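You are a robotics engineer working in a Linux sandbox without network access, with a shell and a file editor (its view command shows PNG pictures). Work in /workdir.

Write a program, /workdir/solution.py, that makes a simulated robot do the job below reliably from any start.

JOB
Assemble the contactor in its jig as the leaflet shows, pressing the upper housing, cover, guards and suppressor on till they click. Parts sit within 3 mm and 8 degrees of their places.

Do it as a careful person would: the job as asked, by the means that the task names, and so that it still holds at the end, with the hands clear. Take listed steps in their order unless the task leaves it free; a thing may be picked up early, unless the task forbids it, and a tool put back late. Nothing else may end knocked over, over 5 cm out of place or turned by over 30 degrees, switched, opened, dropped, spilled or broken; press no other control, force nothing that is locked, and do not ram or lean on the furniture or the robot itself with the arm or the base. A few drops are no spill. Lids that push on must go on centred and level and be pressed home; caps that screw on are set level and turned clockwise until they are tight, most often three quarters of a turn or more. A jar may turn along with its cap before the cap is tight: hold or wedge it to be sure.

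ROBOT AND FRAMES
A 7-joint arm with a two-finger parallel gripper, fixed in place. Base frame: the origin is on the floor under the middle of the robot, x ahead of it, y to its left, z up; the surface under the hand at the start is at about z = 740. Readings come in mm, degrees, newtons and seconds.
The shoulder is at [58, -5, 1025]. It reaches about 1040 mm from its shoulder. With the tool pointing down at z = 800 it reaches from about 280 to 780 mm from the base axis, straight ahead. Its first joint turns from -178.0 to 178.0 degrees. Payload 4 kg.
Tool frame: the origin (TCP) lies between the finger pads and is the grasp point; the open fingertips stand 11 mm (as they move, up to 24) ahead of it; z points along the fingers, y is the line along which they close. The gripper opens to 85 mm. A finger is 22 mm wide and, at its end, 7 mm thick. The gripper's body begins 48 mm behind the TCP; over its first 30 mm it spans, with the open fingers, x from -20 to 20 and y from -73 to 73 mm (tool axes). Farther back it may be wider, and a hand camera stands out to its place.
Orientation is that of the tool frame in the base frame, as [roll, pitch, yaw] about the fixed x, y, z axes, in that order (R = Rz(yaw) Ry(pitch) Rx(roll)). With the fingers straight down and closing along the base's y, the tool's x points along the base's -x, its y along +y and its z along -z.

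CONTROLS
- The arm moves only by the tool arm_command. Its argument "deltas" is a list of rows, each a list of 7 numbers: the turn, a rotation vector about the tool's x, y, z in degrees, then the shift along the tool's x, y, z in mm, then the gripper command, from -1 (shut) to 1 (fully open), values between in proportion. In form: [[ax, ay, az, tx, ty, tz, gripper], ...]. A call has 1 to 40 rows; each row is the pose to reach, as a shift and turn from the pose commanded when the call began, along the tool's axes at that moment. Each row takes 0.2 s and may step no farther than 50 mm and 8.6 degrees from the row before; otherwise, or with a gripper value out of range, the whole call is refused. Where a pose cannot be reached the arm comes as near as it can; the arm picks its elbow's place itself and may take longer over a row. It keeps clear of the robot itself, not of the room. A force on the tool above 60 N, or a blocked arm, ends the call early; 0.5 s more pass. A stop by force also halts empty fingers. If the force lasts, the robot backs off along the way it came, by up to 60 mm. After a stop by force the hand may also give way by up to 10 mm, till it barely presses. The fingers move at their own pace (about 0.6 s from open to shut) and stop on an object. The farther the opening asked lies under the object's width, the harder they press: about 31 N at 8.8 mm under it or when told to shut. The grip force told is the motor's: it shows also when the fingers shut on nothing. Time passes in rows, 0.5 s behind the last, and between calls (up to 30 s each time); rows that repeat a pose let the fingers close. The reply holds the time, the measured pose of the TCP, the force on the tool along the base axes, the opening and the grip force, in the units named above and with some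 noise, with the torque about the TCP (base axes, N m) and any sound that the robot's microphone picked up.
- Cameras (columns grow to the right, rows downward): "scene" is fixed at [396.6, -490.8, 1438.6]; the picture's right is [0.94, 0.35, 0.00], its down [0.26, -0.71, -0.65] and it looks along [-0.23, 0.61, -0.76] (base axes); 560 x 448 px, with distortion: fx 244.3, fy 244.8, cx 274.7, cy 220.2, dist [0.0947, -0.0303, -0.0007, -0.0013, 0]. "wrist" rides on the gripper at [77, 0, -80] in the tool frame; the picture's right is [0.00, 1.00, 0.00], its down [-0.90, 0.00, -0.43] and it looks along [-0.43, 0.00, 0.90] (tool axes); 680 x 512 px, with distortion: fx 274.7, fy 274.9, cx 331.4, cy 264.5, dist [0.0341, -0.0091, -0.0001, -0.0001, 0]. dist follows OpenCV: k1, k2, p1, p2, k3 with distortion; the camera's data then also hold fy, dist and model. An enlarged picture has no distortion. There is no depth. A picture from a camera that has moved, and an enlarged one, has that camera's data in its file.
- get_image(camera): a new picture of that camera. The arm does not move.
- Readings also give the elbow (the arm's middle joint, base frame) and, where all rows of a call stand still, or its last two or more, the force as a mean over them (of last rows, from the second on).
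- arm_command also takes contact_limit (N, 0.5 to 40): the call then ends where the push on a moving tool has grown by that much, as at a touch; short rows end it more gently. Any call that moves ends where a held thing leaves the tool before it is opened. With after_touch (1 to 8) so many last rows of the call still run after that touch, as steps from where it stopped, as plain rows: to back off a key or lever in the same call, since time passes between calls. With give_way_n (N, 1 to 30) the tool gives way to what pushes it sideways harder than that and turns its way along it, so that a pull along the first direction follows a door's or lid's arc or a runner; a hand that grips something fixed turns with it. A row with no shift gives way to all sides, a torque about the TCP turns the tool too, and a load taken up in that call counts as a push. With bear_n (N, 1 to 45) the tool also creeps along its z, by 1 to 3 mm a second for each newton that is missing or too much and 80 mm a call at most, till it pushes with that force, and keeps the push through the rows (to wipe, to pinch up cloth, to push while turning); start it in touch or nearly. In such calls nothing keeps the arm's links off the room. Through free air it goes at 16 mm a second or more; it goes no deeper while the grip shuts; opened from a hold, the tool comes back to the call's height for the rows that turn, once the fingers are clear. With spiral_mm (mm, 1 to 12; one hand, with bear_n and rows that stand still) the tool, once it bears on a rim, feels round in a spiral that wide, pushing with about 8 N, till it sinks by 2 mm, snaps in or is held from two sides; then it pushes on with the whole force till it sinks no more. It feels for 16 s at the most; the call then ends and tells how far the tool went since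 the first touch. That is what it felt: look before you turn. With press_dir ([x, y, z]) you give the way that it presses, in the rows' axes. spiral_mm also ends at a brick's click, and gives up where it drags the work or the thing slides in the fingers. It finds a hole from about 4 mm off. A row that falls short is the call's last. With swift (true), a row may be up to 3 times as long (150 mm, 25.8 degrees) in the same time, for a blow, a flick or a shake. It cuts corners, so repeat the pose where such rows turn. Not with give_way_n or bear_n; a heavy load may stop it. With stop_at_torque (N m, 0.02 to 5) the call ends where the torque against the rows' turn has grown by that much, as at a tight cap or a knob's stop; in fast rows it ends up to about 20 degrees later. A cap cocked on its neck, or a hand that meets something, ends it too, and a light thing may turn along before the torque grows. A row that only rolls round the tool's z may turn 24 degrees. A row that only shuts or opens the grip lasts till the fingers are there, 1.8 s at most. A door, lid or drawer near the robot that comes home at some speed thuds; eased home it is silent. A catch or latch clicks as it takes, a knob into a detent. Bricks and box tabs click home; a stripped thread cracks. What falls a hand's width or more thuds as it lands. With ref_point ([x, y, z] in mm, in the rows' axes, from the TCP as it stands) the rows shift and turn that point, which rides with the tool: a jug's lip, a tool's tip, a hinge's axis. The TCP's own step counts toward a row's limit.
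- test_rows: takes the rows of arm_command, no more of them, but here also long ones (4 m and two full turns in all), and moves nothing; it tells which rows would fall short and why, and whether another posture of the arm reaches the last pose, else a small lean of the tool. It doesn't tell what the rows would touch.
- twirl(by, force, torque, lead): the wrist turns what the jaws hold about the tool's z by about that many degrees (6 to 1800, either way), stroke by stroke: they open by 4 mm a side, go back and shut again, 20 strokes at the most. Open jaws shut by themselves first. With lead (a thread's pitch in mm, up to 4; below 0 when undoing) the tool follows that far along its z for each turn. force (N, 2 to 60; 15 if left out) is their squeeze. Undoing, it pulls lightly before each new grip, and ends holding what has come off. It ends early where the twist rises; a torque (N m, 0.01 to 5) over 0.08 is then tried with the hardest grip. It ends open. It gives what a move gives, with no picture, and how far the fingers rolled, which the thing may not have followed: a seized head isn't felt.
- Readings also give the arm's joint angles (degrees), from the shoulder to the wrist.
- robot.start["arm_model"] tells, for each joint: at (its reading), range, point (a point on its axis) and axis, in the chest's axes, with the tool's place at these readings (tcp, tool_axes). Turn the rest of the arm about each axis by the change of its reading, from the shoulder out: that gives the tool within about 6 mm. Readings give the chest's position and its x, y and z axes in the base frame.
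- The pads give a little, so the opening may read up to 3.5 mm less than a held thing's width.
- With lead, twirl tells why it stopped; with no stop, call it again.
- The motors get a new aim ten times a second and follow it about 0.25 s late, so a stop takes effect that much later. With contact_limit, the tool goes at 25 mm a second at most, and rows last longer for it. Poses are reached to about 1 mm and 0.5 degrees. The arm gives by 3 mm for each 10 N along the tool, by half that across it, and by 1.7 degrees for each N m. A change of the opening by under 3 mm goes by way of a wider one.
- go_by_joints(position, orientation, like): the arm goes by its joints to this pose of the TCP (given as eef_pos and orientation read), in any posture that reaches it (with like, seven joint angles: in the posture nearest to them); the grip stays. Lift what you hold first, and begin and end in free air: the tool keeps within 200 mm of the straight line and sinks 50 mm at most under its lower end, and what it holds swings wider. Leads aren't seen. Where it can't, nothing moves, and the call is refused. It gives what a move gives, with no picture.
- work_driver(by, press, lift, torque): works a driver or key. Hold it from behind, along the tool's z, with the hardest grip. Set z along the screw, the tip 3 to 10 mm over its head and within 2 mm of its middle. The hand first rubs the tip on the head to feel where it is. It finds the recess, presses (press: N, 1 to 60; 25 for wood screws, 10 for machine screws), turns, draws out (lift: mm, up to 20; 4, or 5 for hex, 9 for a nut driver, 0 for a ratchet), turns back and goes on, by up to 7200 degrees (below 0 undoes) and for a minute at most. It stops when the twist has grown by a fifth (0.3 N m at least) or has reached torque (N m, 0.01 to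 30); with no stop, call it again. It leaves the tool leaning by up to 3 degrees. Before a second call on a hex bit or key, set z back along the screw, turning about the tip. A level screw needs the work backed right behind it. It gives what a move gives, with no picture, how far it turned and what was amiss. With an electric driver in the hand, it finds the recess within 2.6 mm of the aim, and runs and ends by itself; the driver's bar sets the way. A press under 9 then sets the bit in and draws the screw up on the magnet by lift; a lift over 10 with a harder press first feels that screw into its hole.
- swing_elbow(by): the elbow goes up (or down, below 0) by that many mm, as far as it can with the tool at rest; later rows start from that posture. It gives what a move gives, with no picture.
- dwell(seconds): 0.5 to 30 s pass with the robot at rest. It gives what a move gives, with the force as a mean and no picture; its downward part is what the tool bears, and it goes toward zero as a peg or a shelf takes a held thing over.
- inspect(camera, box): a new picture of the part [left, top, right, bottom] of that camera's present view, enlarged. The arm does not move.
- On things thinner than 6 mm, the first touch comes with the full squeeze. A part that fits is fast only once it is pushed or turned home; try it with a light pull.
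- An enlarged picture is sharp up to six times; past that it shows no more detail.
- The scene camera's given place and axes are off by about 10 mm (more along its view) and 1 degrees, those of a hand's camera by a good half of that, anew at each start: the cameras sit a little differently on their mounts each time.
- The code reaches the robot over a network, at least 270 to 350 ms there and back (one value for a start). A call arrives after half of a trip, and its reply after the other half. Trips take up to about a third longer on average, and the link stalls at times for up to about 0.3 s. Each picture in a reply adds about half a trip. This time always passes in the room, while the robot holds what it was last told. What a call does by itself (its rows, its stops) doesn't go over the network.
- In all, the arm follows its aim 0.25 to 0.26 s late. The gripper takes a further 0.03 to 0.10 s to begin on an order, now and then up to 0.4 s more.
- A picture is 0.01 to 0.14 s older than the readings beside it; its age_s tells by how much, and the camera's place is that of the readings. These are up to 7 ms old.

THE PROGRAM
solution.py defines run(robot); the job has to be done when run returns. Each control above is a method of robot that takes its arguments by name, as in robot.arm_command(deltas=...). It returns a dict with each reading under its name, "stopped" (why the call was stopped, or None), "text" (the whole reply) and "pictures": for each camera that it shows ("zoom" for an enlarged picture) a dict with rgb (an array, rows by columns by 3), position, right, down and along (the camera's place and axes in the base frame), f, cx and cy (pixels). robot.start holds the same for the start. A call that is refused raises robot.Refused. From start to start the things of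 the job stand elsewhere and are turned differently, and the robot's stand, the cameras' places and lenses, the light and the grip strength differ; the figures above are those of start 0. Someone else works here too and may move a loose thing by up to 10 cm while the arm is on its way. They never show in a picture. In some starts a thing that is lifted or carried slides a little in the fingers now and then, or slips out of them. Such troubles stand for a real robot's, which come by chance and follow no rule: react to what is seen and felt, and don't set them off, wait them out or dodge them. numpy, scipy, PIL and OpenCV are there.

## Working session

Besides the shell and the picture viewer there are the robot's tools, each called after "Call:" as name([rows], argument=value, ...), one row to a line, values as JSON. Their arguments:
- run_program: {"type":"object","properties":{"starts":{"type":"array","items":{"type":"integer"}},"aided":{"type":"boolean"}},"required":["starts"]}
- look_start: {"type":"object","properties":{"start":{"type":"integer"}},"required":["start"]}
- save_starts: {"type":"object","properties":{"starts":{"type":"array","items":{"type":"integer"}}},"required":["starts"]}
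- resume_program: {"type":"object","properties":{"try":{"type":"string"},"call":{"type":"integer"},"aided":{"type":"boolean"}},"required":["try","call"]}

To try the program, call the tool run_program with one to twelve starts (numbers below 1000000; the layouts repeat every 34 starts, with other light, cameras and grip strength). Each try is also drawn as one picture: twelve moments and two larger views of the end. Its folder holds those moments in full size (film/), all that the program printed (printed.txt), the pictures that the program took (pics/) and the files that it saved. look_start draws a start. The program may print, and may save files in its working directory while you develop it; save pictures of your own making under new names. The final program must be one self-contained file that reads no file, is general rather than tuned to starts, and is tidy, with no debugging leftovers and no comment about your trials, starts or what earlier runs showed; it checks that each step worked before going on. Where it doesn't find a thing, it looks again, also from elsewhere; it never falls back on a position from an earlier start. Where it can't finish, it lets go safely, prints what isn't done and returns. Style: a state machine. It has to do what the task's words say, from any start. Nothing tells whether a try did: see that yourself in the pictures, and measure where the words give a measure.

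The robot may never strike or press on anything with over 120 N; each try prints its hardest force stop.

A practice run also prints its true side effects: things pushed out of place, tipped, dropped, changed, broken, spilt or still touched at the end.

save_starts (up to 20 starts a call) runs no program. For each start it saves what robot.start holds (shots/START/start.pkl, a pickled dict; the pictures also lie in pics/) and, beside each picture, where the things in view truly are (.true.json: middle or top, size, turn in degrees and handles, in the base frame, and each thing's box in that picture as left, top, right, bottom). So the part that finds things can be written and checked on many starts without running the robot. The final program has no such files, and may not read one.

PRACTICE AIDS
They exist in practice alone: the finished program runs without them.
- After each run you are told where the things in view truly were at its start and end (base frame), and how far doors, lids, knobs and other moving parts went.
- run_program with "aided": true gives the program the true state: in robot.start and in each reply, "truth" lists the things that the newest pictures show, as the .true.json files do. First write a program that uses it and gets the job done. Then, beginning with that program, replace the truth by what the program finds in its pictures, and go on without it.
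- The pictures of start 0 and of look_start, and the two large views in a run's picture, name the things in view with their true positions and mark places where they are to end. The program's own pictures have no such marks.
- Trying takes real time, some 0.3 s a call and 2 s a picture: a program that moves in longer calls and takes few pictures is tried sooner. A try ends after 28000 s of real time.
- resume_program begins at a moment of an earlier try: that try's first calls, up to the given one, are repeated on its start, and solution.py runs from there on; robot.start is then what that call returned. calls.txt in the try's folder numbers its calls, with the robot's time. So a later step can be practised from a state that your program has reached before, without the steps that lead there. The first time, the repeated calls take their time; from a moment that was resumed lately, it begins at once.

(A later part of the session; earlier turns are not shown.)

Call:
run_program(starts=[37,39,43,46,48,49], aided=true)

```text
start 37: the program ran to its end; ended at 2289 s after 754 calls; force stops 0; side effects: none; picture: runs/029_start37/film.png
truly, at the start (base frame, mm): lower housing middle [442.0, 57.0, 763.0], turned 58.0 degrees; magnet core middle [663.0, 411.0, 755.0], turned -16.0 degrees; copper coil middle [394.0, 417.0, 751.0], turned -39.0 degrees; return spring middle [433.0, 299.0, 747.0], turned 113.0 degrees; contact carrier middle [539.0, 297.0, 757.0], turned -93.0 degrees; brass terminal middle [382.0, -18.0, 748.0], turned 151.0 degrees; brass terminal middle [742.0, -139.0, 748.0], turned 27.0 degrees; brass terminal middle [474.0, 220.0, 748.0], turned -23.0 degrees; brass terminal middle [817.0, -185.0, 748.0], turned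 56.0 degrees; brass terminal middle [533.0, 14.0, 748.0], turned -36.0 degrees; brass terminal middle [687.0, 181.0, 748.0], turned 37.0 degrees; contact bridge middle [717.0, 58.0, 751.0], turned -16.0 degrees; contact bridge middle [478.0, 180.0, 751.0], turned 4.0 degrees; contact bridge middle [486.0, -195.0, 751.0], turned -45.0 degrees; upper housing middle [661.0, 277.0, 758.0], turned -110.0 degrees; arc cover middle [698.0, -29.0, 755.0], turned 102.0 degrees
truly, at the end (base frame, mm): lower housing middle [595.0, 123.0, 773.0], turned 90.0 degrees; copper coil middle [596.0, 123.0, 775.0], turned 90.0 degrees; contact carrier middle [595.0, 124.0, 805.0], turned -90.0 degrees; brass terminal middle [382.0, -18.0, 748.0], turned 151.0 degrees; brass terminal middle [742.0, -139.0, 748.0], turned 27.0 degrees; brass terminal middle [474.0, 220.0, 749.0], turned -22.0 degrees; brass terminal middle [817.0, -185.0, 748.0], turned 56.0 degrees; brass terminal middle [545.0, -24.0, 748.0], turned -52.0 degrees; brass terminal middle [687.0, 181.0, 748.0], turned 37.0 degrees; contact bridge middle [717.0, 58.0, 751.0], turned -16.0 degrees; contact bridge middle [502.0, 199.0, 744.0], turned 79.0 degrees; contact bridge middle [486.0, -195.0, 751.0], turned -45.0 degrees; upper housing middle [595.0, 123.0, 804.0], turned 90.0 degrees; arc cover middle [698.0, -29.0, 755.0], turned 102.0 degrees; finger guard middle [547.0, -216.0, 749.0], turned 99.0 degrees; finger guard middle [441.0, -58.0, 749.0], turned 18.0 degrees
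dev: 6 seated, 754 calls, 3178s

start 39: the program ran to its end; ended at 1964 s after 662 calls; force stops 0; side effects: none; picture: runs/029_start39/film.png
truly, at the start (base frame, mm): lower housing middle [652.0, 234.0, 763.0], turned -54.0 degrees; magnet core middle [476.0, 279.0, 755.0], turned 107.0 degrees; copper coil middle [316.0, 69.0, 751.0], turned 123.0 degrees; return spring middle [490.0, -79.0, 747.0], turned 116.0 degrees; contact carrier middle [522.0, 117.0, 757.0], turned -54.0 degrees; brass terminal middle [597.0, 86.0, 748.0], turned 13.0 degrees; brass terminal middle [356.0, -178.0, 748.0], turned -13.0 degrees; brass terminal middle [742.0, -340.0, 748.0], turned 34.0 degrees; brass terminal middle [669.0, -327.0, 748.0], turned 86.0 degrees; brass terminal middle [612.0, -217.0, 748.0], turned 4.0 degrees; brass terminal middle [729.0, -215.0, 748.0], turned 178.0 degrees; contact bridge middle [496.0, 28.0, 751.0], turned -77.0 degrees; contact bridge middle [657.0, -147.0, 751.0], turned -41.0 degrees; contact bridge middle [698.0, -269.0, 751.0], turned -152.0 degrees; upper housing middle [676.0, 90.0, 758.0], turned 116.0 degrees; arc cover middle [539.0, -169.0, 755.0], turned 74.0 degrees
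truly, at the end (base frame, mm): lower housing middle [595.0, -27.0, 773.0], turned -90.0 degrees; contact carrier middle [595.0, -27.0, 805.0], turned -90.0 degrees; brass terminal middle [659.0, -48.0, 745.0], turned 115.0 degrees; brass terminal middle [356.0, -178.0, 748.0], turned -13.0 degrees; brass terminal middle [742.0, -340.0, 748.0], turned 34.0 degrees; brass terminal middle [669.0, -327.0, 748.0], turned 86.0 degrees; brass terminal middle [612.0, -217.0, 748.0], turned 4.0 degrees; brass terminal middle [729.0, -215.0, 748.0], turned 178.0 degrees; contact bridge middle [496.0, 28.0, 751.0], turned -77.0 degrees; contact bridge middle [657.0, -147.0, 751.0], turned -41.0 degrees; contact bridge middle [698.0, -269.0, 751.0], turned -152.0 degrees; upper housing middle [595.0, -27.0, 804.0], turned 90.0 degrees; arc cover middle [539.0, -169.0, 755.0], turned 74.0 degrees; finger guard middle [585.0, -363.0, 749.0], turned 156.0 degrees; finger guard middle [380.0, -323.0, 749.0], turned -47.0 degrees; surge suppressor middle [419.0, -239.0, 750.0], turned -67.0 degrees
dev: 6 seated, 662 calls, 2751s

start 43: the program ran to its end; ended at 2238 s after 705 calls; force stops 0; side effects: none; picture: runs/029_start43/film.png
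truly, at the start (base frame, mm): lower housing middle [646.0, 303.0, 763.0], turned -27.0 degrees; magnet core middle [458.0, 113.0, 755.0], turned -18.0 degrees; copper coil middle [395.0, 186.0, 751.0], turned -9.0 degrees; return spring middle [571.0, 473.0, 747.0], turned 109.0 degrees; contact carrier middle [673.0, 455.0, 757.0], turned -60.0 degrees; brass terminal middle [692.0, 6.0, 748.0], turned 142.0 degrees; brass terminal middle [525.0, 192.0, 748.0], turned 95.0 degrees; brass terminal middle [385.0, 37.0, 748.0], turned -43.0 degrees; brass terminal middle [600.0, -85.0, 748.0], turned -168.0 degrees; brass terminal middle [614.0, 4.0, 748.0], turned 17.0 degrees; brass terminal middle [523.0, 22.0, 748.0], turned -38.0 degrees; contact bridge middle [543.0, -110.0, 751.0], turned -106.0 degrees; contact bridge middle [644.0, -236.0, 751.0], turned 138.0 degrees; contact bridge middle [703.0, 190.0, 751.0], turned 95.0 degrees; upper housing middle [481.0, 329.0, 758.0], turned 93.0 degrees; arc cover middle [765.0, -171.0, 755.0], turned 91.0 degrees
truly, at the end (base frame, mm): lower housing middle [595.0, 123.0, 773.0], turned -90.0 degrees; contact carrier middle [596.0, 123.0, 805.0], turned -90.0 degrees; brass terminal middle [692.0, 6.0, 748.0], turned 142.0 degrees; brass terminal middle [525.0, 192.0, 749.0], turned 95.0 degrees; brass terminal middle [385.0, 37.0, 748.0], turned -43.0 degrees; brass terminal middle [600.0, -85.0, 748.0], turned -168.0 degrees; brass terminal middle [614.0, 3.0, 749.0], turned 18.0 degrees; brass terminal middle [523.0, 22.0, 748.0], turned -38.0 degrees; contact bridge middle [543.0, -110.0, 751.0], turned -106.0 degrees; contact bridge middle [644.0, -236.0, 751.0], turned 138.0 degrees; contact bridge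 middle [703.0, 190.0, 751.0], turned 95.0 degrees; upper housing middle [595.0, 123.0, 804.0], turned -90.0 degrees; arc cover middle [765.0, -171.0, 755.0], turned 91.0 degrees; finger guard middle [390.0, 7.0, 749.0], turned -103.0 degrees; finger guard middle [532.0, -47.0, 749.0], turned -103.0 degrees; surge suppressor middle [668.0, 92.0, 749.0], turned 30.0 degrees
dev: 6 seated, 705 calls, 3124s

start 46: the program ran to its end; ended at 2319 s after 759 calls; force stops 0; side effects: none; picture: runs/029_start46/film.png
truly, at the start (base frame, mm): lower housing middle [648.0, 475.0, 763.0], turned -91.0 degrees; magnet core middle [552.0, 381.0, 755.0], turned 137.0 degrees; copper coil middle [734.0, 413.0, 751.0], turned -116.0 degrees; return spring middle [449.0, 85.0, 747.0], turned 43.0 degrees; contact carrier middle [342.0, 238.0, 757.0], turned 16.0 degrees; brass terminal middle [509.0, 217.0, 748.0], turned 153.0 degrees; brass terminal middle [545.0, 52.0, 748.0], turned 102.0 degrees; brass terminal middle [437.0, 280.0, 748.0], turned -135.0 degrees; brass terminal middle [706.0, -99.0, 748.0], turned 45.0 degrees; brass terminal middle [452.0, 180.0, 748.0], turned -63.0 degrees; brass terminal middle [376.0, 128.0, 748.0], turned -7.0 degrees; contact bridge middle [688.0, -33.0, 751.0], turned -173.0 degrees; contact bridge middle [587.0, -166.0, 751.0], turned 121.0 degrees; contact bridge middle [494.0, 23.0, 751.0], turned -58.0 degrees; upper housing middle [344.0, 359.0, 758.0], turned 66.0 degrees; arc cover middle [653.0, 42.0, 755.0], turned -82.0 degrees
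truly, at the end (base frame, mm): lower housing middle [595.0, 174.0, 773.0], turned -90.0 degrees; contact carrier middle [595.0, 174.0, 805.0], turned 90.0 degrees; brass terminal middle [514.0, 227.0, 745.0], turned 157.0 degrees; brass terminal middle [545.0, 52.0, 748.0], turned 102.0 degrees; brass terminal middle [706.0, -99.0, 748.0], turned 45.0 degrees; brass terminal middle [431.0, 161.0, 745.0], turned -62.0 degrees; brass terminal middle [376.0, 128.0, 748.0], turned -7.0 degrees; contact bridge middle [688.0, -33.0, 751.0], turned -173.0 degrees; contact bridge middle [587.0, -166.0, 751.0], turned 121.0 degrees; contact bridge middle [458.0, 7.0, 744.0], turned -94.0 degrees; upper housing middle [595.0, 174.0, 804.0], turned 90.0 degrees; arc cover middle [653.0, 42.0, 755.0], turned -82.0 degrees; finger guard middle [689.0, 102.0, 749.0], turned -98.0 degrees; finger guard middle [618.0, -41.0, 749.0], turned -125.0 degrees; leaflet middle [852.0, 140.0, 873.0], turned -90.0 degrees
dev: 6 seated, 759 calls, 3141s

start 48: the program ran to its end; ended at 2018 s after 684 calls; force stops 0; side effects: none; picture: runs/029_start48/film.png
truly, at the start (base frame, mm): lower housing middle [525.0, 226.0, 763.0], turned -2.0 degrees; magnet core middle [403.0, 89.0, 755.0], turned -97.0 degrees; copper coil middle [550.0, -169.0, 751.0], turned -138.0 degrees; return spring middle [322.0, 205.0, 747.0], turned 133.0 degrees; contact carrier middle [526.0, 117.0, 757.0], turned -50.0 degrees; brass terminal middle [632.0, 88.0, 748.0], turned 28.0 degrees; brass terminal middle [433.0, -204.0, 748.0], turned -139.0 degrees; brass terminal middle [736.0, 127.0, 748.0], turned -126.0 degrees; brass terminal middle [653.0, -133.0, 748.0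], turned 7.0 degrees; brass terminal middle [379.0, -76.0, 748.0], turned -115.0 degrees; brass terminal middle [594.0, -238.0, 748.0], turned -24.0 degrees; contact bridge middle [471.0, -255.0, 751.0], turned 31.0 degrees; contact bridge middle [402.0, -276.0, 751.0], turned 133.0 degrees; contact bridge middle [440.0, -82.0, 751.0], turned 16.0 degrees; upper housing middle [467.0, -6.0, 758.0], turned -2.0 degrees; arc cover middle [722.0, -157.0, 755.0], turned 46.0 degrees
truly, at the end (base frame, mm): lower housing middle [595.0, -27.0, 773.0], turned -90.0 degrees; magnet core middle [596.0, -27.0, 769.0], turned -90.0 degrees; copper coil middle [596.0, -26.0, 775.0], turned -90.0 degrees; return spring middle [596.0, -26.0, 790.0], turned 52.0 degrees; contact carrier middle [581.0, -36.0, 806.0], turned -54.0 degrees; brass terminal middle [632.0, 88.0, 748.0], turned 28.0 degrees; brass terminal middle [433.0, -204.0, 748.0], turned -139.0 degrees; brass terminal middle [736.0, 127.0, 748.0], turned -126.0 degrees; brass terminal middle [653.0, -133.0, 748.0], turned 7.0 degrees; brass terminal middle [379.0, -76.0, 748.0], turned -115.0 degrees; brass terminal middle [594.0, -238.0, 748.0], turned -24.0 degrees; contact bridge middle [471.0, -255.0, 751.0], turned 31.0 degrees; contact bridge middle [402.0, -276.0, 751.0], turned 133.0 degrees; contact bridge middle [440.0, -82.0, 751.0], turned 16.0 degrees; upper housing middle [467.0, -6.0, 758.0], turned -2.0 degrees; arc cover middle [722.0, -157.0, 755.0], turned 46.0 degrees
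Stopped: no success after 12 tries (search). Not put in: 1 x carrier, 1 x upper housing, 6 x terminal, 3 x bridge, 1 x cover, 2 x guard, 1 x suppressor
dev: 4 seated, 684 calls, 2992s

start 49: the program ran to its end; ended at 2330 s after 780 calls; force stops 0; side effects: none; picture: runs/029_start49/film.png
truly, at the start (base frame, mm): lower housing middle [391.0, 231.0, 763.0], turned -71.0 degrees; magnet core middle [452.0, 1.0, 755.0], turned 106.0 degrees; copper coil middle [462.0, 200.0, 751.0], turned -178.0 degrees; return spring middle [557.0, 198.0, 747.0], turned -13.0 degrees; contact carrier middle [620.0, 279.0, 757.0], turned -6.0 degrees; brass terminal middle [495.0, 82.0, 748.0], turned 165.0 degrees; brass terminal middle [430.0, -277.0, 748.0], turned 69.0 degrees; brass terminal middle [650.0, -104.0, 748.0], turned -43.0 degrees; brass terminal middle [408.0, 65.0, 748.0], turned 32.0 degrees; brass terminal middle [437.0, -70.0, 748.0], turned -95.0 degrees; brass terminal middle [637.0, -155.0, 748.0], turned 127.0 degrees; contact bridge middle [772.0, -233.0, 751.0], turned -4.0 degrees; contact bridge middle [706.0, -111.0, 751.0], turned -16.0 degrees; contact bridge middle [706.0, -69.0, 751.0], turned -175.0 degrees; upper housing middle [714.0, 112.0, 758.0], turned -82.0 degrees; arc cover middle [552.0, -108.0, 755.0], turned 100.0 degrees
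truly, at the end (base frame, mm): lower housing middle [595.0, 23.0, 773.0], turned -90.0 degrees; contact carrier middle [596.0, 23.0, 805.0], turned 90.0 degrees; brass terminal middle [461.0, 70.0, 749.0], turned -147.0 degrees; brass terminal middle [650.0, -104.0, 748.0], turned -43.0 degrees; brass terminal middle [408.0, 65.0, 748.0], turned 32.0 degrees; brass terminal middle [437.0, -70.0, 748.0], turned -95.0 degrees; brass terminal middle [637.0, -155.0, 748.0], turned 127.0 degrees; contact bridge middle [772.0, -233.0, 751.0], turned -4.0 degrees; contact bridge middle [706.0, -111.0, 751.0], turned -16.0 degrees; contact bridge middle [706.0, -69.0, 751.0], turned -175.0 degrees; upper housing middle [595.0, 23.0, 804.0], turned 90.0 degrees; arc cover middle [552.0, -108.0, 755.0], turned 100.0 degrees; finger guard middle [690.0, -309.0, 749.0], turned 63.0 degrees; finger guard middle [526.0, -311.0, 749.0], turned 139.0 degrees; surge suppressor middle [662.0, 291.0, 750.0], turned -10.0 degrees; leaflet middle [882.0, 23.0, 873.0], turned -90.0 degrees
dev: 6 seated, 780 calls, 3100s
```

```bash
cd /workdir; ls; ls dev; cat dev/s.sh; dev/s.sh 029 | tail -120
```

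```text
dev
pics
runs
shots
solution.py
src
start0
R.pkl
base.py
build.py
cal.pkl
cal0.pkl
drop.py
ed.py
good_022.py
h1.pkl
h2.pkl
lib.py
mont.py
rect.py
s.sh
show.sh
side.py
sol.py
src_022
src_026
summ.py
sv.py
t1.py
t10.py
t11.py
t12.py
t13.py
t14.py
t15.py
t16.py
t17.py
t18.py
t19.py
t2.py
t20.py
t21.py
t22.py
t23.py
t24.py
t25.py
t26.py
t27.py
t28.py
t29.py
t3.py
t30.py
t31.py
t32.py
t33.py
t34.py
t35.py
t36.py
t37.py
t38.py
t39.py
t4.py
t40.py
t41.py
t42.py
t43.py
t44.py
t45.py
t46.py
t47.py
t48.py
t49.py
t5.py
t50.py
t51.py
t6.py
t7.py
t8.py
t9.py
tilted.pkl
tune.py
wrap.py
#!/bin/bash
python /workdir/dev/summ.py "$@" | sed 's/\[[^]]*S\.[0-9]*\]//g; s/ h-\?0\.[0-9]//g; s/mm from jig,[0-9]* high//g; s/ in row [0-9]*: the held thing left[^)]*/left/g; s/RECOVER/R/g; s/PUT_DOWN/PD/g; s/ r0\/0//g; s/ in row 2: it sank[^)]*/sank/g; s/H\.[0-9][0-9] //g'
## 029_start37 lowe SURVEY low.63 DROP(1) R SEEK low.62 r0/1 DROP(1) R SEEK low.62 r0/1 b10; core cor.65 DROP(4) R SEEK cor.60 r1/13 PD cor.61 r1/0 PD cor.63 DROP(12) R SEEK cor.59 r3/8 PD cor.58 r3/0 PD cor.56 r1/0 PD cor.64 h1.1; coil STOP(left) R SEEK coi.69 DROP(8) R SEEK coi.73 r3/0 PD R coi.66 r1/0 PD coi.70 DROP(106) R SEEK coi.71 DROP(65) R SEEK coi.71 r0/18; spri spr.75 DROP(8) R SEEK spr.68 r0/33 PD spr.67 r1/0 PD spr.79; carr DROP(9) R SEEK car.74 r0/2 DROP(3) R SEEK car.73 r0/1; uppe DROP(4) R SEEK upp.00 upp.71 DROP(1) R SEEK upp.62 r3/1 PD upp.71 r1/0 snap || left:  
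## 029_start39 lowe SURVEY low.61 DROP(2) R SEEK low.60 DROP(1) R SEEK low.61; core DROP(6) R SEEK cor.67 r2/0 PD cor.59 r1/0 PD STOP(left) R SEEK cor.53 r1/0 PD cor.62 DROP(119) R SEEK cor.60; coil DROP(8) R SEEK coi.75 r0/17 DROP(10) R SEEK coi.70 r0/35 DROP(7) R SEEK coi.69 r3/22 PD coi.64 r2/0 PD coi.63 r1/0 PD coi.69; spri spr.74 DROP(6) R SEEK spr.47 r1/0 spr.48 r1/0 spr.68 r0/8 b10 h1.5; carr STOP(left) R SEEK car.68 DROP(113) R SEEK car.68; uppe DROP(5) R SEEK upp.71 r0/19 DROP(5) R SEEK upp.29 r1/0 upp.70 b10 snap h-1.1 || left:  
## 029_start43 lowe SURVEY low.63 low.31 r1/0 SEEK low.66 DROP(13) R SEEK low.62 r0/18 DROP(45) R SEEK low.62 r0/20; core DROP(2) R SEEK cor.58 r1/0 PD cor.63 DROP(184) R SEEK cor.59 r3/0 PD cor.63 r1/0 PD R cor.64; coil DROP(6) R SEEK coi.72 r0/23 PD coi.70 DROP(186) R SEEK coi.72 PD coi.71 DROP(181) R SEEK coi.71; spri spr.80 DROP(5) R SEEK spr.73 r0/1 PD spr.69 r1/0 PD STOP(left) R SEEK spr.80; carr DROP(5) R SEEK car.69 r0/1 DROP(1) R SEEK car.69 r0/1 h1.0; uppe DROP(9) R SEEK upp.00 upp.72 r0/24 DROP(12) R SEEK upp.64 r3/1 PD upp.75 r1/0 SLID[1.1, -0.5, 0.0]/-0 snap || left:  
## 029_start46 lowe SURVEY DROP(13) R SEEK low.64 r0/11 DROP(0) R SEEK low.66; core DROP(10) R SEEK cor.68 r0/26 DROP(28) R SEEK cor.70 r1/35 PD cor.62; coil DROP(8) R SEEK coi.67 r2/0 PD coi.73 DROP(173) R SEEK coi.70 PD coi.71 DROP(121) R SEEK coi.67 r1/0 PD coi.74; spri spr.77 DROP(6) R SEEK spr.75 r0/6 PD spr.71 r1/8 PD spr.79; carr DROP(13) R SEEK car.00 car.00 SURVEY car.70 DROP(112) R SEEK car.60 r6/0 PD car.64 r2/0 PD car.70; uppe DROP(4) R SEEK upp.63 r3/14 PD upp.67 r3/0 PD upp.76 r1/0 DROP(177) R SEEK upp.65 r3/0 PD upp.75 r1/0 b10 snap || left:  
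## 029_start48 lowe SURVEY low.65 DROP(1) R SEEK low.64 r0/1 DROP(1) R SEEK low.64 r0/1 h1.1; core DROP(5) R SEEK cor.67 r2/0 PD cor.60 r1/0 PD cor.63 DROP(127) R SEEK cor.57 r1/0 PD R cor.61 SLID[-0.1, 0.1, 3.4]/-0; coil STOP(left) R SEEK coi.72 DROP(51) R SEEK coi.69 DROP(24) R SEEK coi.77 r3/33 PD coi.64 r2/0 PD coi.72; spri spr.77 DROP(3) R SEEK spr.69 r0/6 DRAG b4 spr.75 r0/9 PD spr.70 r1/0 PD spr.75 || left: .66 DROP(6) R SEEK car.00 car.00 SURVEY SEEK car.00 car.00 SURVEY SEEK car.00 car.00 SURVEY GIVE_UP
## 029_start49 lowe SURVEY SEEK DROP(19) R SEEK low.60 r0/1 DROP(13) R SEEK low.62 r0/1; core DROP(4) R SEEK cor.64 r2/2 PD R cor.58 r1/0 PD cor.64 DROP(28) R SEEK cor.65 r2/0 PD R cor.62; coil DROP(8) R SEEK coi.75 r0/23 PD coi.70 DROP(164) R SEEK coi.72 r3/0 PD coi.68 r1/0 PD coi.73 DROP(143) R SEEK coi.71 r3/0 PD coi.66 r1/0 PD coi.71; spri spr.78 DROP(2) R SEEK spr.40 r1/0 spr.46 r1/0; carr DROP(12) R SEEK car.63 r5/0 PD car.67 r2/0 PD car.68 r1/3 DROP(143) R SEEK car.70 r1/3; uppe DROP(5) R SEEK upp.60 r3/11 PD upp.71 r1/0 DROP(71) R SEEK upp.62 r3/0 PD upp.64 r3/0 PD upp.71 r1/0 b10 snap || left:  
```

```bash
cd /workdir; cat src/1_head.py src/2_shapes.py
```

```text
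"""Assemble the CK-25 contactor in its jig, in the order of the leaflet.

Every part is known by a small model of blocks. The hand camera is calibrated on the jig, and
parts are found and measured by fitting the edges of their models to its pictures. A planner picks
grasps that are free both where a part lies and where it goes, and sets a part down in between if
it has to be righted or brought nearer. A state machine (class Job) takes each part from the
table to its seat and checks every step by sight and by touch.

Lengths are in mm, angles in degrees, forces in newtons. Poses are 4 x 4 matrices.
"""
import collections
import enum
import functools
import itertools
import math
from dataclasses import dataclass

import cv2
import numpy as np
from numpy.lib.stride_tricks import sliding_window_view
from scipy.optimize import least_squares
from scipy.spatial import ConvexHull, KDTree
from scipy.spatial.transform import Rotation


# ---------------------------------------------------------------- poses

def pose(xyz=(0, 0, 0), rx=0, ry=0, rz=0):
    T = np.eye(4)
    T[:3, :3] = Rotation.from_euler('xyz', [rx, ry, rz], degrees=True).as_matrix()
    T[:3, 3] = xyz
    return T


def inv(T):
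    out = np.eye(4)
    out[:3, :3] = T[:3, :3].T
    out[:3, 3] = -T[:3, :3].T @ T[:3, 3]
    return out


def apply(T, points):
    return np.asarray(points, float) @ T[:3, :3].T + T[:3, 3]


def shifted(T, by):
    out = T.copy()
    out[:3, 3] += by
    return out


def twisted(T, twist, about):
    """T shifted by twist[:3] and turned by the rotation vector twist[3:] (radians) about a point."""
    out = np.eye(4)
    out[:3, :3] = Rotation.from_rotvec(twist[3:]).as_matrix()
    out[:3, 3] = about + twist[:3] - out[:3, :3] @ about
    return out @ T


def turn_between(A, B):
    """The rotation vector, in the outer frame, that takes the axes of A to those of B."""
    return Rotation.from_matrix(B[:3, :3] @ A[:3, :3].T).as_rotvec(degrees=True)


def norm(v):
    return float(np.linalg.norm(v))


def unit(v):
    return v / np.maximum(np.linalg.norm(v, axis=-1, keepdims=True), 1e-9)


def wrap(angle):
    return (angle + 180) % 360 - 180


def heading(v):
    return math.degrees(math.atan2(v[1], v[0]))


UP = np.array([0.0, 0.0, 1.0])


# ---------------------------------------------------------------- models of the things

BLACK, GREY, WHITE, CREAM, COPPER, BRASS, GREEN, BLUE, STEEL, PLAIN = range(10)
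FACES = ((0, 2, 3, 1), (4, 5, 7, 6), (0, 1, 5, 4), (2, 6, 7, 3), (0, 4, 6, 2), (1, 3, 7, 5))


def span(size):
    return size if isinstance(size, tuple) else (-size, size)


def spans(size):
    """A half width gives one span about the middle; a list [from, to] gives it and its mirror image."""
    return [tuple(size), (-size[1], -size[0])] if isinstance(size, list) else [span(size)]


def blocks(x, y, z, colour, bevel=0.4, taper=(0, 0), funnel=False):
    """Blocks as (eight corners, colour, bevel). taper draws the top face in; funnel: on the inner side only."""
    def drawn_in(ends, by):
        inner = [not funnel or abs(end) < abs(other) for end, other in (ends, ends[::-1])]
        return ends, (ends[0] + by * inner[0], ends[1] - by * inner[1])

    out = []
    for xs, ys in itertools.product(spans(x), spans(y)):
        levels = zip(drawn_in(xs, taper[0]), drawn_in(ys, taper[1]), z)
        out.append((np.array([(a, b, c) for xs, ys, c in levels for b in ys for a in xs], float), colour, bevel))
    return out


def patches(x, y, z, colour=PLAIN):
    """Level rectangles (labels, mouths of pockets) as (outline, colour)."""
    return [(np.array([(a, c, z), (b, c, z), (b, d, z), (a, d, z)], float), colour)
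            for (a, b), (c, d) in itertools.product(spans(x), spans(y))]


def underneath(marks):
    return [(outline[::-1], colour) for outline, colour in marks]


def labels(x, y, z, colour):
    """Upright rectangles on the two sides that face along y, as (outline, colour)."""
    outline = np.array([(x, y, z[0]), (-x, y, z[0]), (-x, y, z[1]), (x, y, z[1])], float)
    return [(outline, colour), (outline * (-1, -1, 1), colour)]


def disc(x, y, z, radius, colour=PLAIN):
    a = np.linspace(0, 2 * math.pi, 12, endpoint=False)
    radius *= 1.025
    return [(np.c_[x + radius * np.cos(a), y + radius * np.sin(a), np.full(12, z)], colour)]


def stations(a, b, pitch, margin=0.0):
    """Evenly spread points on the line from a to b; with no margin, its ends are among them."""
    length = norm(b - a)
    if margin == 0:
        return np.linspace(a, b, math.ceil(length / pitch) + 1)
    if length <= 2 * margin:
        return (a + b)[None] / 2
    n = max(1, round((length - 2 * margin) / pitch))
    return a + (margin + (np.arange(n) + 0.5) / n * (length - 2 * margin))[:, None] * (b - a) / length


class Shape:
    """A thing as convex blocks, flat marks and wire, with sample points on its edges and faces."""

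    def __init__(self, solids, marks=(), wires=()):
        self.corners = np.array([s[0] for s in solids])
        self.bounds = np.array([self.corners.min((0, 1)), self.corners.max((0, 1))])
        self.middle = self.bounds.mean(0)
        self.radius = norm(self.bounds[1] - self.middle)
        self.see_through = bool(wires)
        quads = self.corners[:, FACES]
        self.normals = unit(np.cross(quads[:, :, 2] - quads[:, :, 0], quads[:, :, 3] - quads[:, :, 1]))
        self.offsets = (self.normals * quads[:, :, 0]).sum(-1)
        self.pitch = float(np.clip(self.radius / 16, 1.0, 6.0))
        self.skin = np.concatenate([self._grid(q, float(np.clip(self.radius / 20, 1.5, 7)), 0)
                                    for q in quads.reshape(-1, 4, 3)])
        self.skin = self.skin[~self.contains(self.skin, -0.3)]
        self._sample_edges([] if wires else solids, marks, wires)
        self._sample_faces(solids, marks)

    @staticmethod
    def _grid(quad, pitch, margin):
        near, far = stations(quad[0], quad[1], pitch, margin), stations(quad[3], quad[2], pitch, margin)
        far = far[np.linspace(0, len(far) - 1, len(near)).round().astype(int)]
        return np.concatenate([stations(a, b, pitch, margin) for a, b in zip(near, far)])

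    def _sample_edges(self, solids, marks, wires):
        rows = []                       # point, direction, both faces' normals, bevel, wire radius
        for (corners, _, bevel), normals in zip(solids, self.normals):
            for f, g in itertools.combinations(range(6), 2):
                ends, a, b = corners[sorted(set(FACES[f]) & set(FACES[g]))], normals[f], normals[g]
                if len(ends) == 2 and norm(ends[1] - ends[0]) > 2.2:
                    for p in stations(*ends, self.pitch, 0.8):
                        on_a, on_b, beyond = self.contains(p + [0.2 * a - 0.1 * b, 0.2 * b - 0.1 * a, 0.3 * (a + b)])
                        if not (on_a or on_b):
                            rows.append((*p, *unit(ends[1] - ends[0]), *a, *b, bevel, 0))
                        elif beyond and on_a != on_b:       # the block stands on a wider one: an inner corner
                            rows.append((*p, *unit(ends[1] - ends[0]), *(-a if on_a else a), *(-b if on_b else b), 0, 0))
        for outline, _ in marks:
            normal = unit(np.cross(outline[1] - outline[0], outline[2] - outline[1]))
            for a, b in zip(outline, np.roll(outline, -1, 0)):
                rows += [(*p, *unit(b - a), *normal, *normal, 0, 0) for p in stations(a, b, self.pitch, 0.5)]
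        for line, radius in wires:
            rows += [(*(a + b) / 2, *unit(b - a), *UP, *UP, 0, side * radius)
                     for a, b in zip(line, line[1:]) for side in (-1, 1)]
        rows = np.array(rows).reshape(-1, 14)
        self.edge, self.along, self.face_a, self.face_b = np.split(rows[:, :12], 4, 1)
        self.bevel, self.wire = rows[:, 12], rows[:, 13]

    def _sample_faces(self, solids, marks):
        rows = np.array([(*p, *normal, colour)
                         for (corners, colour, _), normals in zip(solids, self.normals)
                         for face, normal in zip(FACES, normals)
                         for p in self._grid(corners[list(face)], 1.6 * self.pitch, 0.5)]).reshape(-1, 7)
        for outline, colour in marks:
            low, high = outline.min(0), outline.max(0)
            rows[np.all((rows[:, :3] > low - 0.8) & (rows[:, :3] < high + 0.8), 1), 6] = PLAIN
            inset = np.minimum((high - low) / 2 - 0.1, 0.8)
            rows[np.all((rows[:, :3] > low + inset) & (rows[:, :3] < high - inset), 1), 6] = colour
        rows = rows[(rows[:, 6] != PLAIN) & ~self.contains(rows[:, :3] + 0.3 * rows[:, 3:6])]
        self.spot, self.spot_normal, self.spot_colour = rows[:, :3], rows[:, 3:6], rows[:, 6].astype(int)

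    def contains(self, points, margin=0.0):
        depth = np.einsum('kfi,ni->nkf', self.normals, points) - self.offsets
        return (depth.max(2) < margin).any(1)

    def hides(self, points, eye, margin=0.0):
        """Which of the points the blocks hide from the eye (all in the shape's own frame)."""
        if self.see_through or not len(points):
            return np.zeros(len(points), bool)
        planes = self.normals.transpose(1, 0, 2).reshape(-1, 3).astype(np.float32)
        offsets = (self.offsets.T.reshape(-1) + margin).astype(np.float32)
        start = (planes @ points.T.astype(np.float32) - offsets[:, None]).reshape(6, -1, len(points))
        rate = (planes @ eye.astype(np.float32) - offsets).reshape(6, -1, 1) - start
        cut = -start / np.where(np.abs(rate) < 1e-6, 1e-6, rate)
        enter = np.where(rate < -1e-6, cut, 0).max(0)
        leave = np.where(rate >= -1e-6, cut, 1).min(0)
        return (np.maximum(enter, 0) < np.minimum(leave, 1)).any(0)


def ring(radius, z):
    a = np.linspace(0, 2 * math.pi, 49)
    return np.c_[radius * np.cos(a), radius * np.sin(a), np.full(49, z)]


POLES = (-15.0, 0.0, 15.0)

JIG = Shape(blocks(65, 49.6, (0, 10), GREY, 0.6) + blocks(46.5, [27.5, 35.5], (10, 17), WHITE, 0)
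            + blocks(46.5, [27.5, 35.5], (17, 20), WHITE, 0, (0, 2.4), True)
            + blocks([38.5, 46.5], 27.5, (10, 17), WHITE, 0)
            + blocks([38.5, 46.5], 27.5, (17, 20), WHITE, 0, (2.4, 0), True),
            patches(38, (-47.5, -38.5), 10, BRASS))
LONG_RACK = Shape(blocks(16, 62, (0, 10), WHITE), [m for y in (-40, 0, 40) for m in patches(5.5, (y - 3, y + 3), 10)])
SHORT_RACK = Shape(blocks(22, 12.2, (0, 8), WHITE), patches(7.7, 4.7, 8))
LEAFLET = Shape(blocks(210, (0, 194), (0, 266), PLAIN, 0, (0, 153.6), True),
                [(apply(pose(rx=60), frame), colour) for x in itertools.pairwise((-201, -121, -41, 80.5, 201))
                 for frame, colour in patches(x, (12, 99), 0.1)])
FINGER = Shape(blocks(11, (0, 7), (-37.5, 0), PLAIN) + blocks(8, (7, 13), (-45, -7.5), PLAIN)
               + blocks(14, (0, 33), (-75, -37.5), PLAIN))
LOWER = Shape(blocks(38, 27, (0, 3), BLACK) + blocks([26.5, 38], 27, (3, 34), BLACK)
              + blocks([15, 26.5], [23.5, 27], (3, 34), BLACK) + blocks(15, [23.5, 27], (3, 12.5), BLACK)
              + blocks([26.5, 34], 23, (34, 46), BLACK, 2) + blocks([19.5, 26.5], [8.5, 12.5], (3, 44), BLACK, 1.5))
CORE = Shape(blocks(26, 8, (0, 10), GREY, 0.2) + blocks([18, 26], 8, (10, 29), GREY, 0.1)
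             + blocks(7, 8, (10, 29), GREY, 0.1) + blocks([18, 26], 8, (29, 30), GREY, 0, (1.1, 1.2))
             + blocks(7, 8, (29, 30), GREY, 0, (1.1, 1.2)))
COIL = Shape(blocks(17, 19, (0, 2), WHITE) + blocks(16, 18, (2, 17), COPPER, 1) + blocks(17, 19, (17, 19), WHITE)
             + blocks([9, 13.4], 2, (19, 22.8), WHITE, 1) + blocks(2, [9.2, 13.4], (19, 22.8), WHITE, 1),
             patches(7.5, 8.5, 19) + underneath(patches(7.5, 8.5, 0)))
SPRING = Shape(blocks(15.5, 5, (0, 14), STEEL) + blocks(5, 15.5, (0, 14), STEEL)
               + blocks(11.7, 11.7, (0, 14), STEEL), wires=[(ring(14.6, z), 0.85) for z in (1, 5, 9, 13)])
CARRIER = Shape(blocks([18, 26], 8, (0, 8), GREY, 0.8) + blocks(7, 8, (0, 8), GREY, 0.8) + blocks(26, 8, (8, 16), GREY)
                + blocks(10, 21, (16, 24), CREAM, 0) + blocks(10, 21, (24, 33), CREAM, 0, (2.3, 2)),
                [m for y in POLES for m in patches(5.3, (y - 2.8, y + 2.8), 33)])
UPPER = Shape(blocks(38, 27, (0, 21), BLACK) + blocks(45, 27, (21, 30), BLACK, 0.7)
              + blocks([12, 22], [20, 24], (30, 36), BLACK, 1.3),
              [m for y in POLES for m in patches([27.6, 42.4], (y - 5.9, y + 5.9), 30)] + patches(10.8, 21.8, 30)
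              + labels(26, 27, (5.3, 18.8), PLAIN))
TERMINAL = Shape(blocks((2, 14), 4.5, (0, 1), BRASS, 0, (-1, -1)) + blocks((1, 15), 5.5, (1, 17), BRASS, 0.3)
                 + blocks((-15, 1), 4, (6.3, 9), COPPER), disc(8, 0, 17.3, 4) + disc(-11.7, 0, 9.4, 2.7))
BRIDGE = Shape(blocks(5, 2.5, (0, 8), CREAM, 0.6) + blocks(18, 4, (8, 10.4), COPPER)
               + blocks(6, 4, (10.4, 22), CREAM, 0.9))
COVER = Shape(blocks(25, [24.3, 27], (0, 22), GREY) + blocks([22, 25], 24.3, (4, 22), GREY)
              + blocks(25, 27, (22, 30), GREY, 0.8),
              patches(18, [15, 22], 30, WHITE) + patches(7.3, 4.3, 30))
GUARD = Shape(blocks(9.5, [23, 27], (0, 15), GREEN, 0.6) + blocks(9.5, [6.3, 8.7], (2, 15), GREEN)
              + blocks(9.5, 27, (15, 19), GREEN, 0.7), [m for y in POLES for m in disc(0, y, 19, 3.3)])
SUPPRESSOR = Shape(blocks(7, 4, (0, 5), PLAIN) + blocks(14, 9, (5, 20), BLUE, 1), disc(0, 0, 20.2, 2))


class Kind:
    """A kind of part: its model, its telling colour, and in how many turns about z it is the same."""

    def __init__(self, name, shape, colour=PLAIN, folds=2):
        self.name, self.shape, self.colour = name, shape, colour
        self.twins = [pose(rz=360 / folds * k) for k in range(folds)]
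        if shape.see_through:
            self.twins += [T @ pose((0, 0, shape.bounds[1, 2]), rx=180) for T in self.twins]
        self.axes = [np.arange(low + 0.5, high) for low, high in np.round(shape.bounds.T * 2) / 2]
        self.filled = np.array([shape.contains(np.array(list(itertools.product([x], *self.axes[1:]))))
                                for x in self.axes[0]]).reshape([len(a) for a in self.axes])
        cells = np.transpose([a[i] for a, i in zip(self.axes, np.nonzero(self.filled))])
        self.centre, self.bulk = cells.mean(0), cells[::len(cells) // 300 | 1]
        self.rests = self._rests()
        top = (shape.spot_colour == colour) & (shape.spot_normal[:, 2] > 0.9)
        self.colour_area = max(60, top.sum() * (1.6 * shape.pitch) ** 2)

    def _rests(self):
        """The poses in which the part can lie on a level surface; the first one is upright."""
        corners, rests = self.shape.corners.reshape(-1, 3), []
        for down in sorted(ConvexHull(corners).equations[:, :3], key=lambda n: n[2]):
            T = np.eye(4)
            T[:3, :3] = Rotation.align_vectors([-UP], [down])[0].as_matrix()
            T[:3, 3] = -np.r_[apply(T, self.centre)[:2], apply(T, corners)[:, 2].min()]
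            foot = apply(T, corners)[apply(T, corners)[:, 2] < 0.05, :2]
            footing = -ConvexHull(foot).equations[:, 2].max() / apply(T, self.centre)[2]
            if footing > 0.05 and not (rests and self.rest_of(T, rests)[1] < 12):
                rests.append(T)
        return rests

    def rest_of(self, T, rests=None):
        """The number of the rest that a pose is nearest to, and by how many degrees it is tilted from it."""
        likeness = [max(T[2, :3] @ (rest @ twin)[2, :3] for twin in self.twins) for rest in rests or self.rests]
        return int(np.argmax(likeness)), math.degrees(math.acos(min(1.0, max(likeness))))

    def turns(self, step, rest=0):
        """The turns about the vertical that it takes to try every look of the part."""
        round_, folds = self.shape.see_through, len(self.twins)
        return [pose(rz=a) for a in range(0, (1 if round_ else 360 // folds) if rest == 0 else 360, step)]


KINDS = {kind.name: kind for kind in (
    Kind('lower housing', LOWER), Kind('core', CORE), Kind('coil', COIL, COPPER),
    Kind('spring', SPRING, folds=12), Kind('carrier', CARRIER, CREAM), Kind('upper housing', UPPER),
    Kind('terminal', TERMINAL, COPPER, 1), Kind('bridge', BRIDGE, COPPER), Kind('cover', COVER),
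    Kind('guard', GUARD, GREEN), Kind('suppressor', SUPPRESSOR, BLUE))}


@dataclass(eq=False)
class Thing:
    """A part as last seen."""
    kind: Kind
    pose: np.ndarray
    score: float = 0.0

    @property
    def middle(self):
        return apply(self.pose, self.kind.shape.middle)

    @property
    def body(self):
        return self.kind.shape, self.pose

    @property
    def upright(self):
        rest, tilt = self.kind.rest_of(self.pose)
        return rest == 0 and tilt < 2

    def overlaps(self, other):
        """Whether two sightings claim the same room."""
        if norm(self.middle - other.middle) > self.kind.shape.radius + other.kind.shape.radius:
            return False
        for a, b in ((self, other), (other, self)):
            points = apply(inv(b.pose) @ a.pose, a.kind.shape.skin[::8])
            if np.mean(np.all((points > b.kind.shape.bounds[0] - 1) & (points < b.kind.shape.bounds[1] + 1), 1)) > 0.25:
                return True
        return False


def fingertip(opening):
    """How far the fingertips stand ahead of the TCP."""
    return np.sqrt(57.15 ** 2 - (opening / 2 - 5.5) ** 2) - 32.9


def fingers(tool, opening):
    return [(FINGER, tool @ pose(rz=side) @ pose((0, opening / 2, fingertip(opening)))) for side in (0, 180)]
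```

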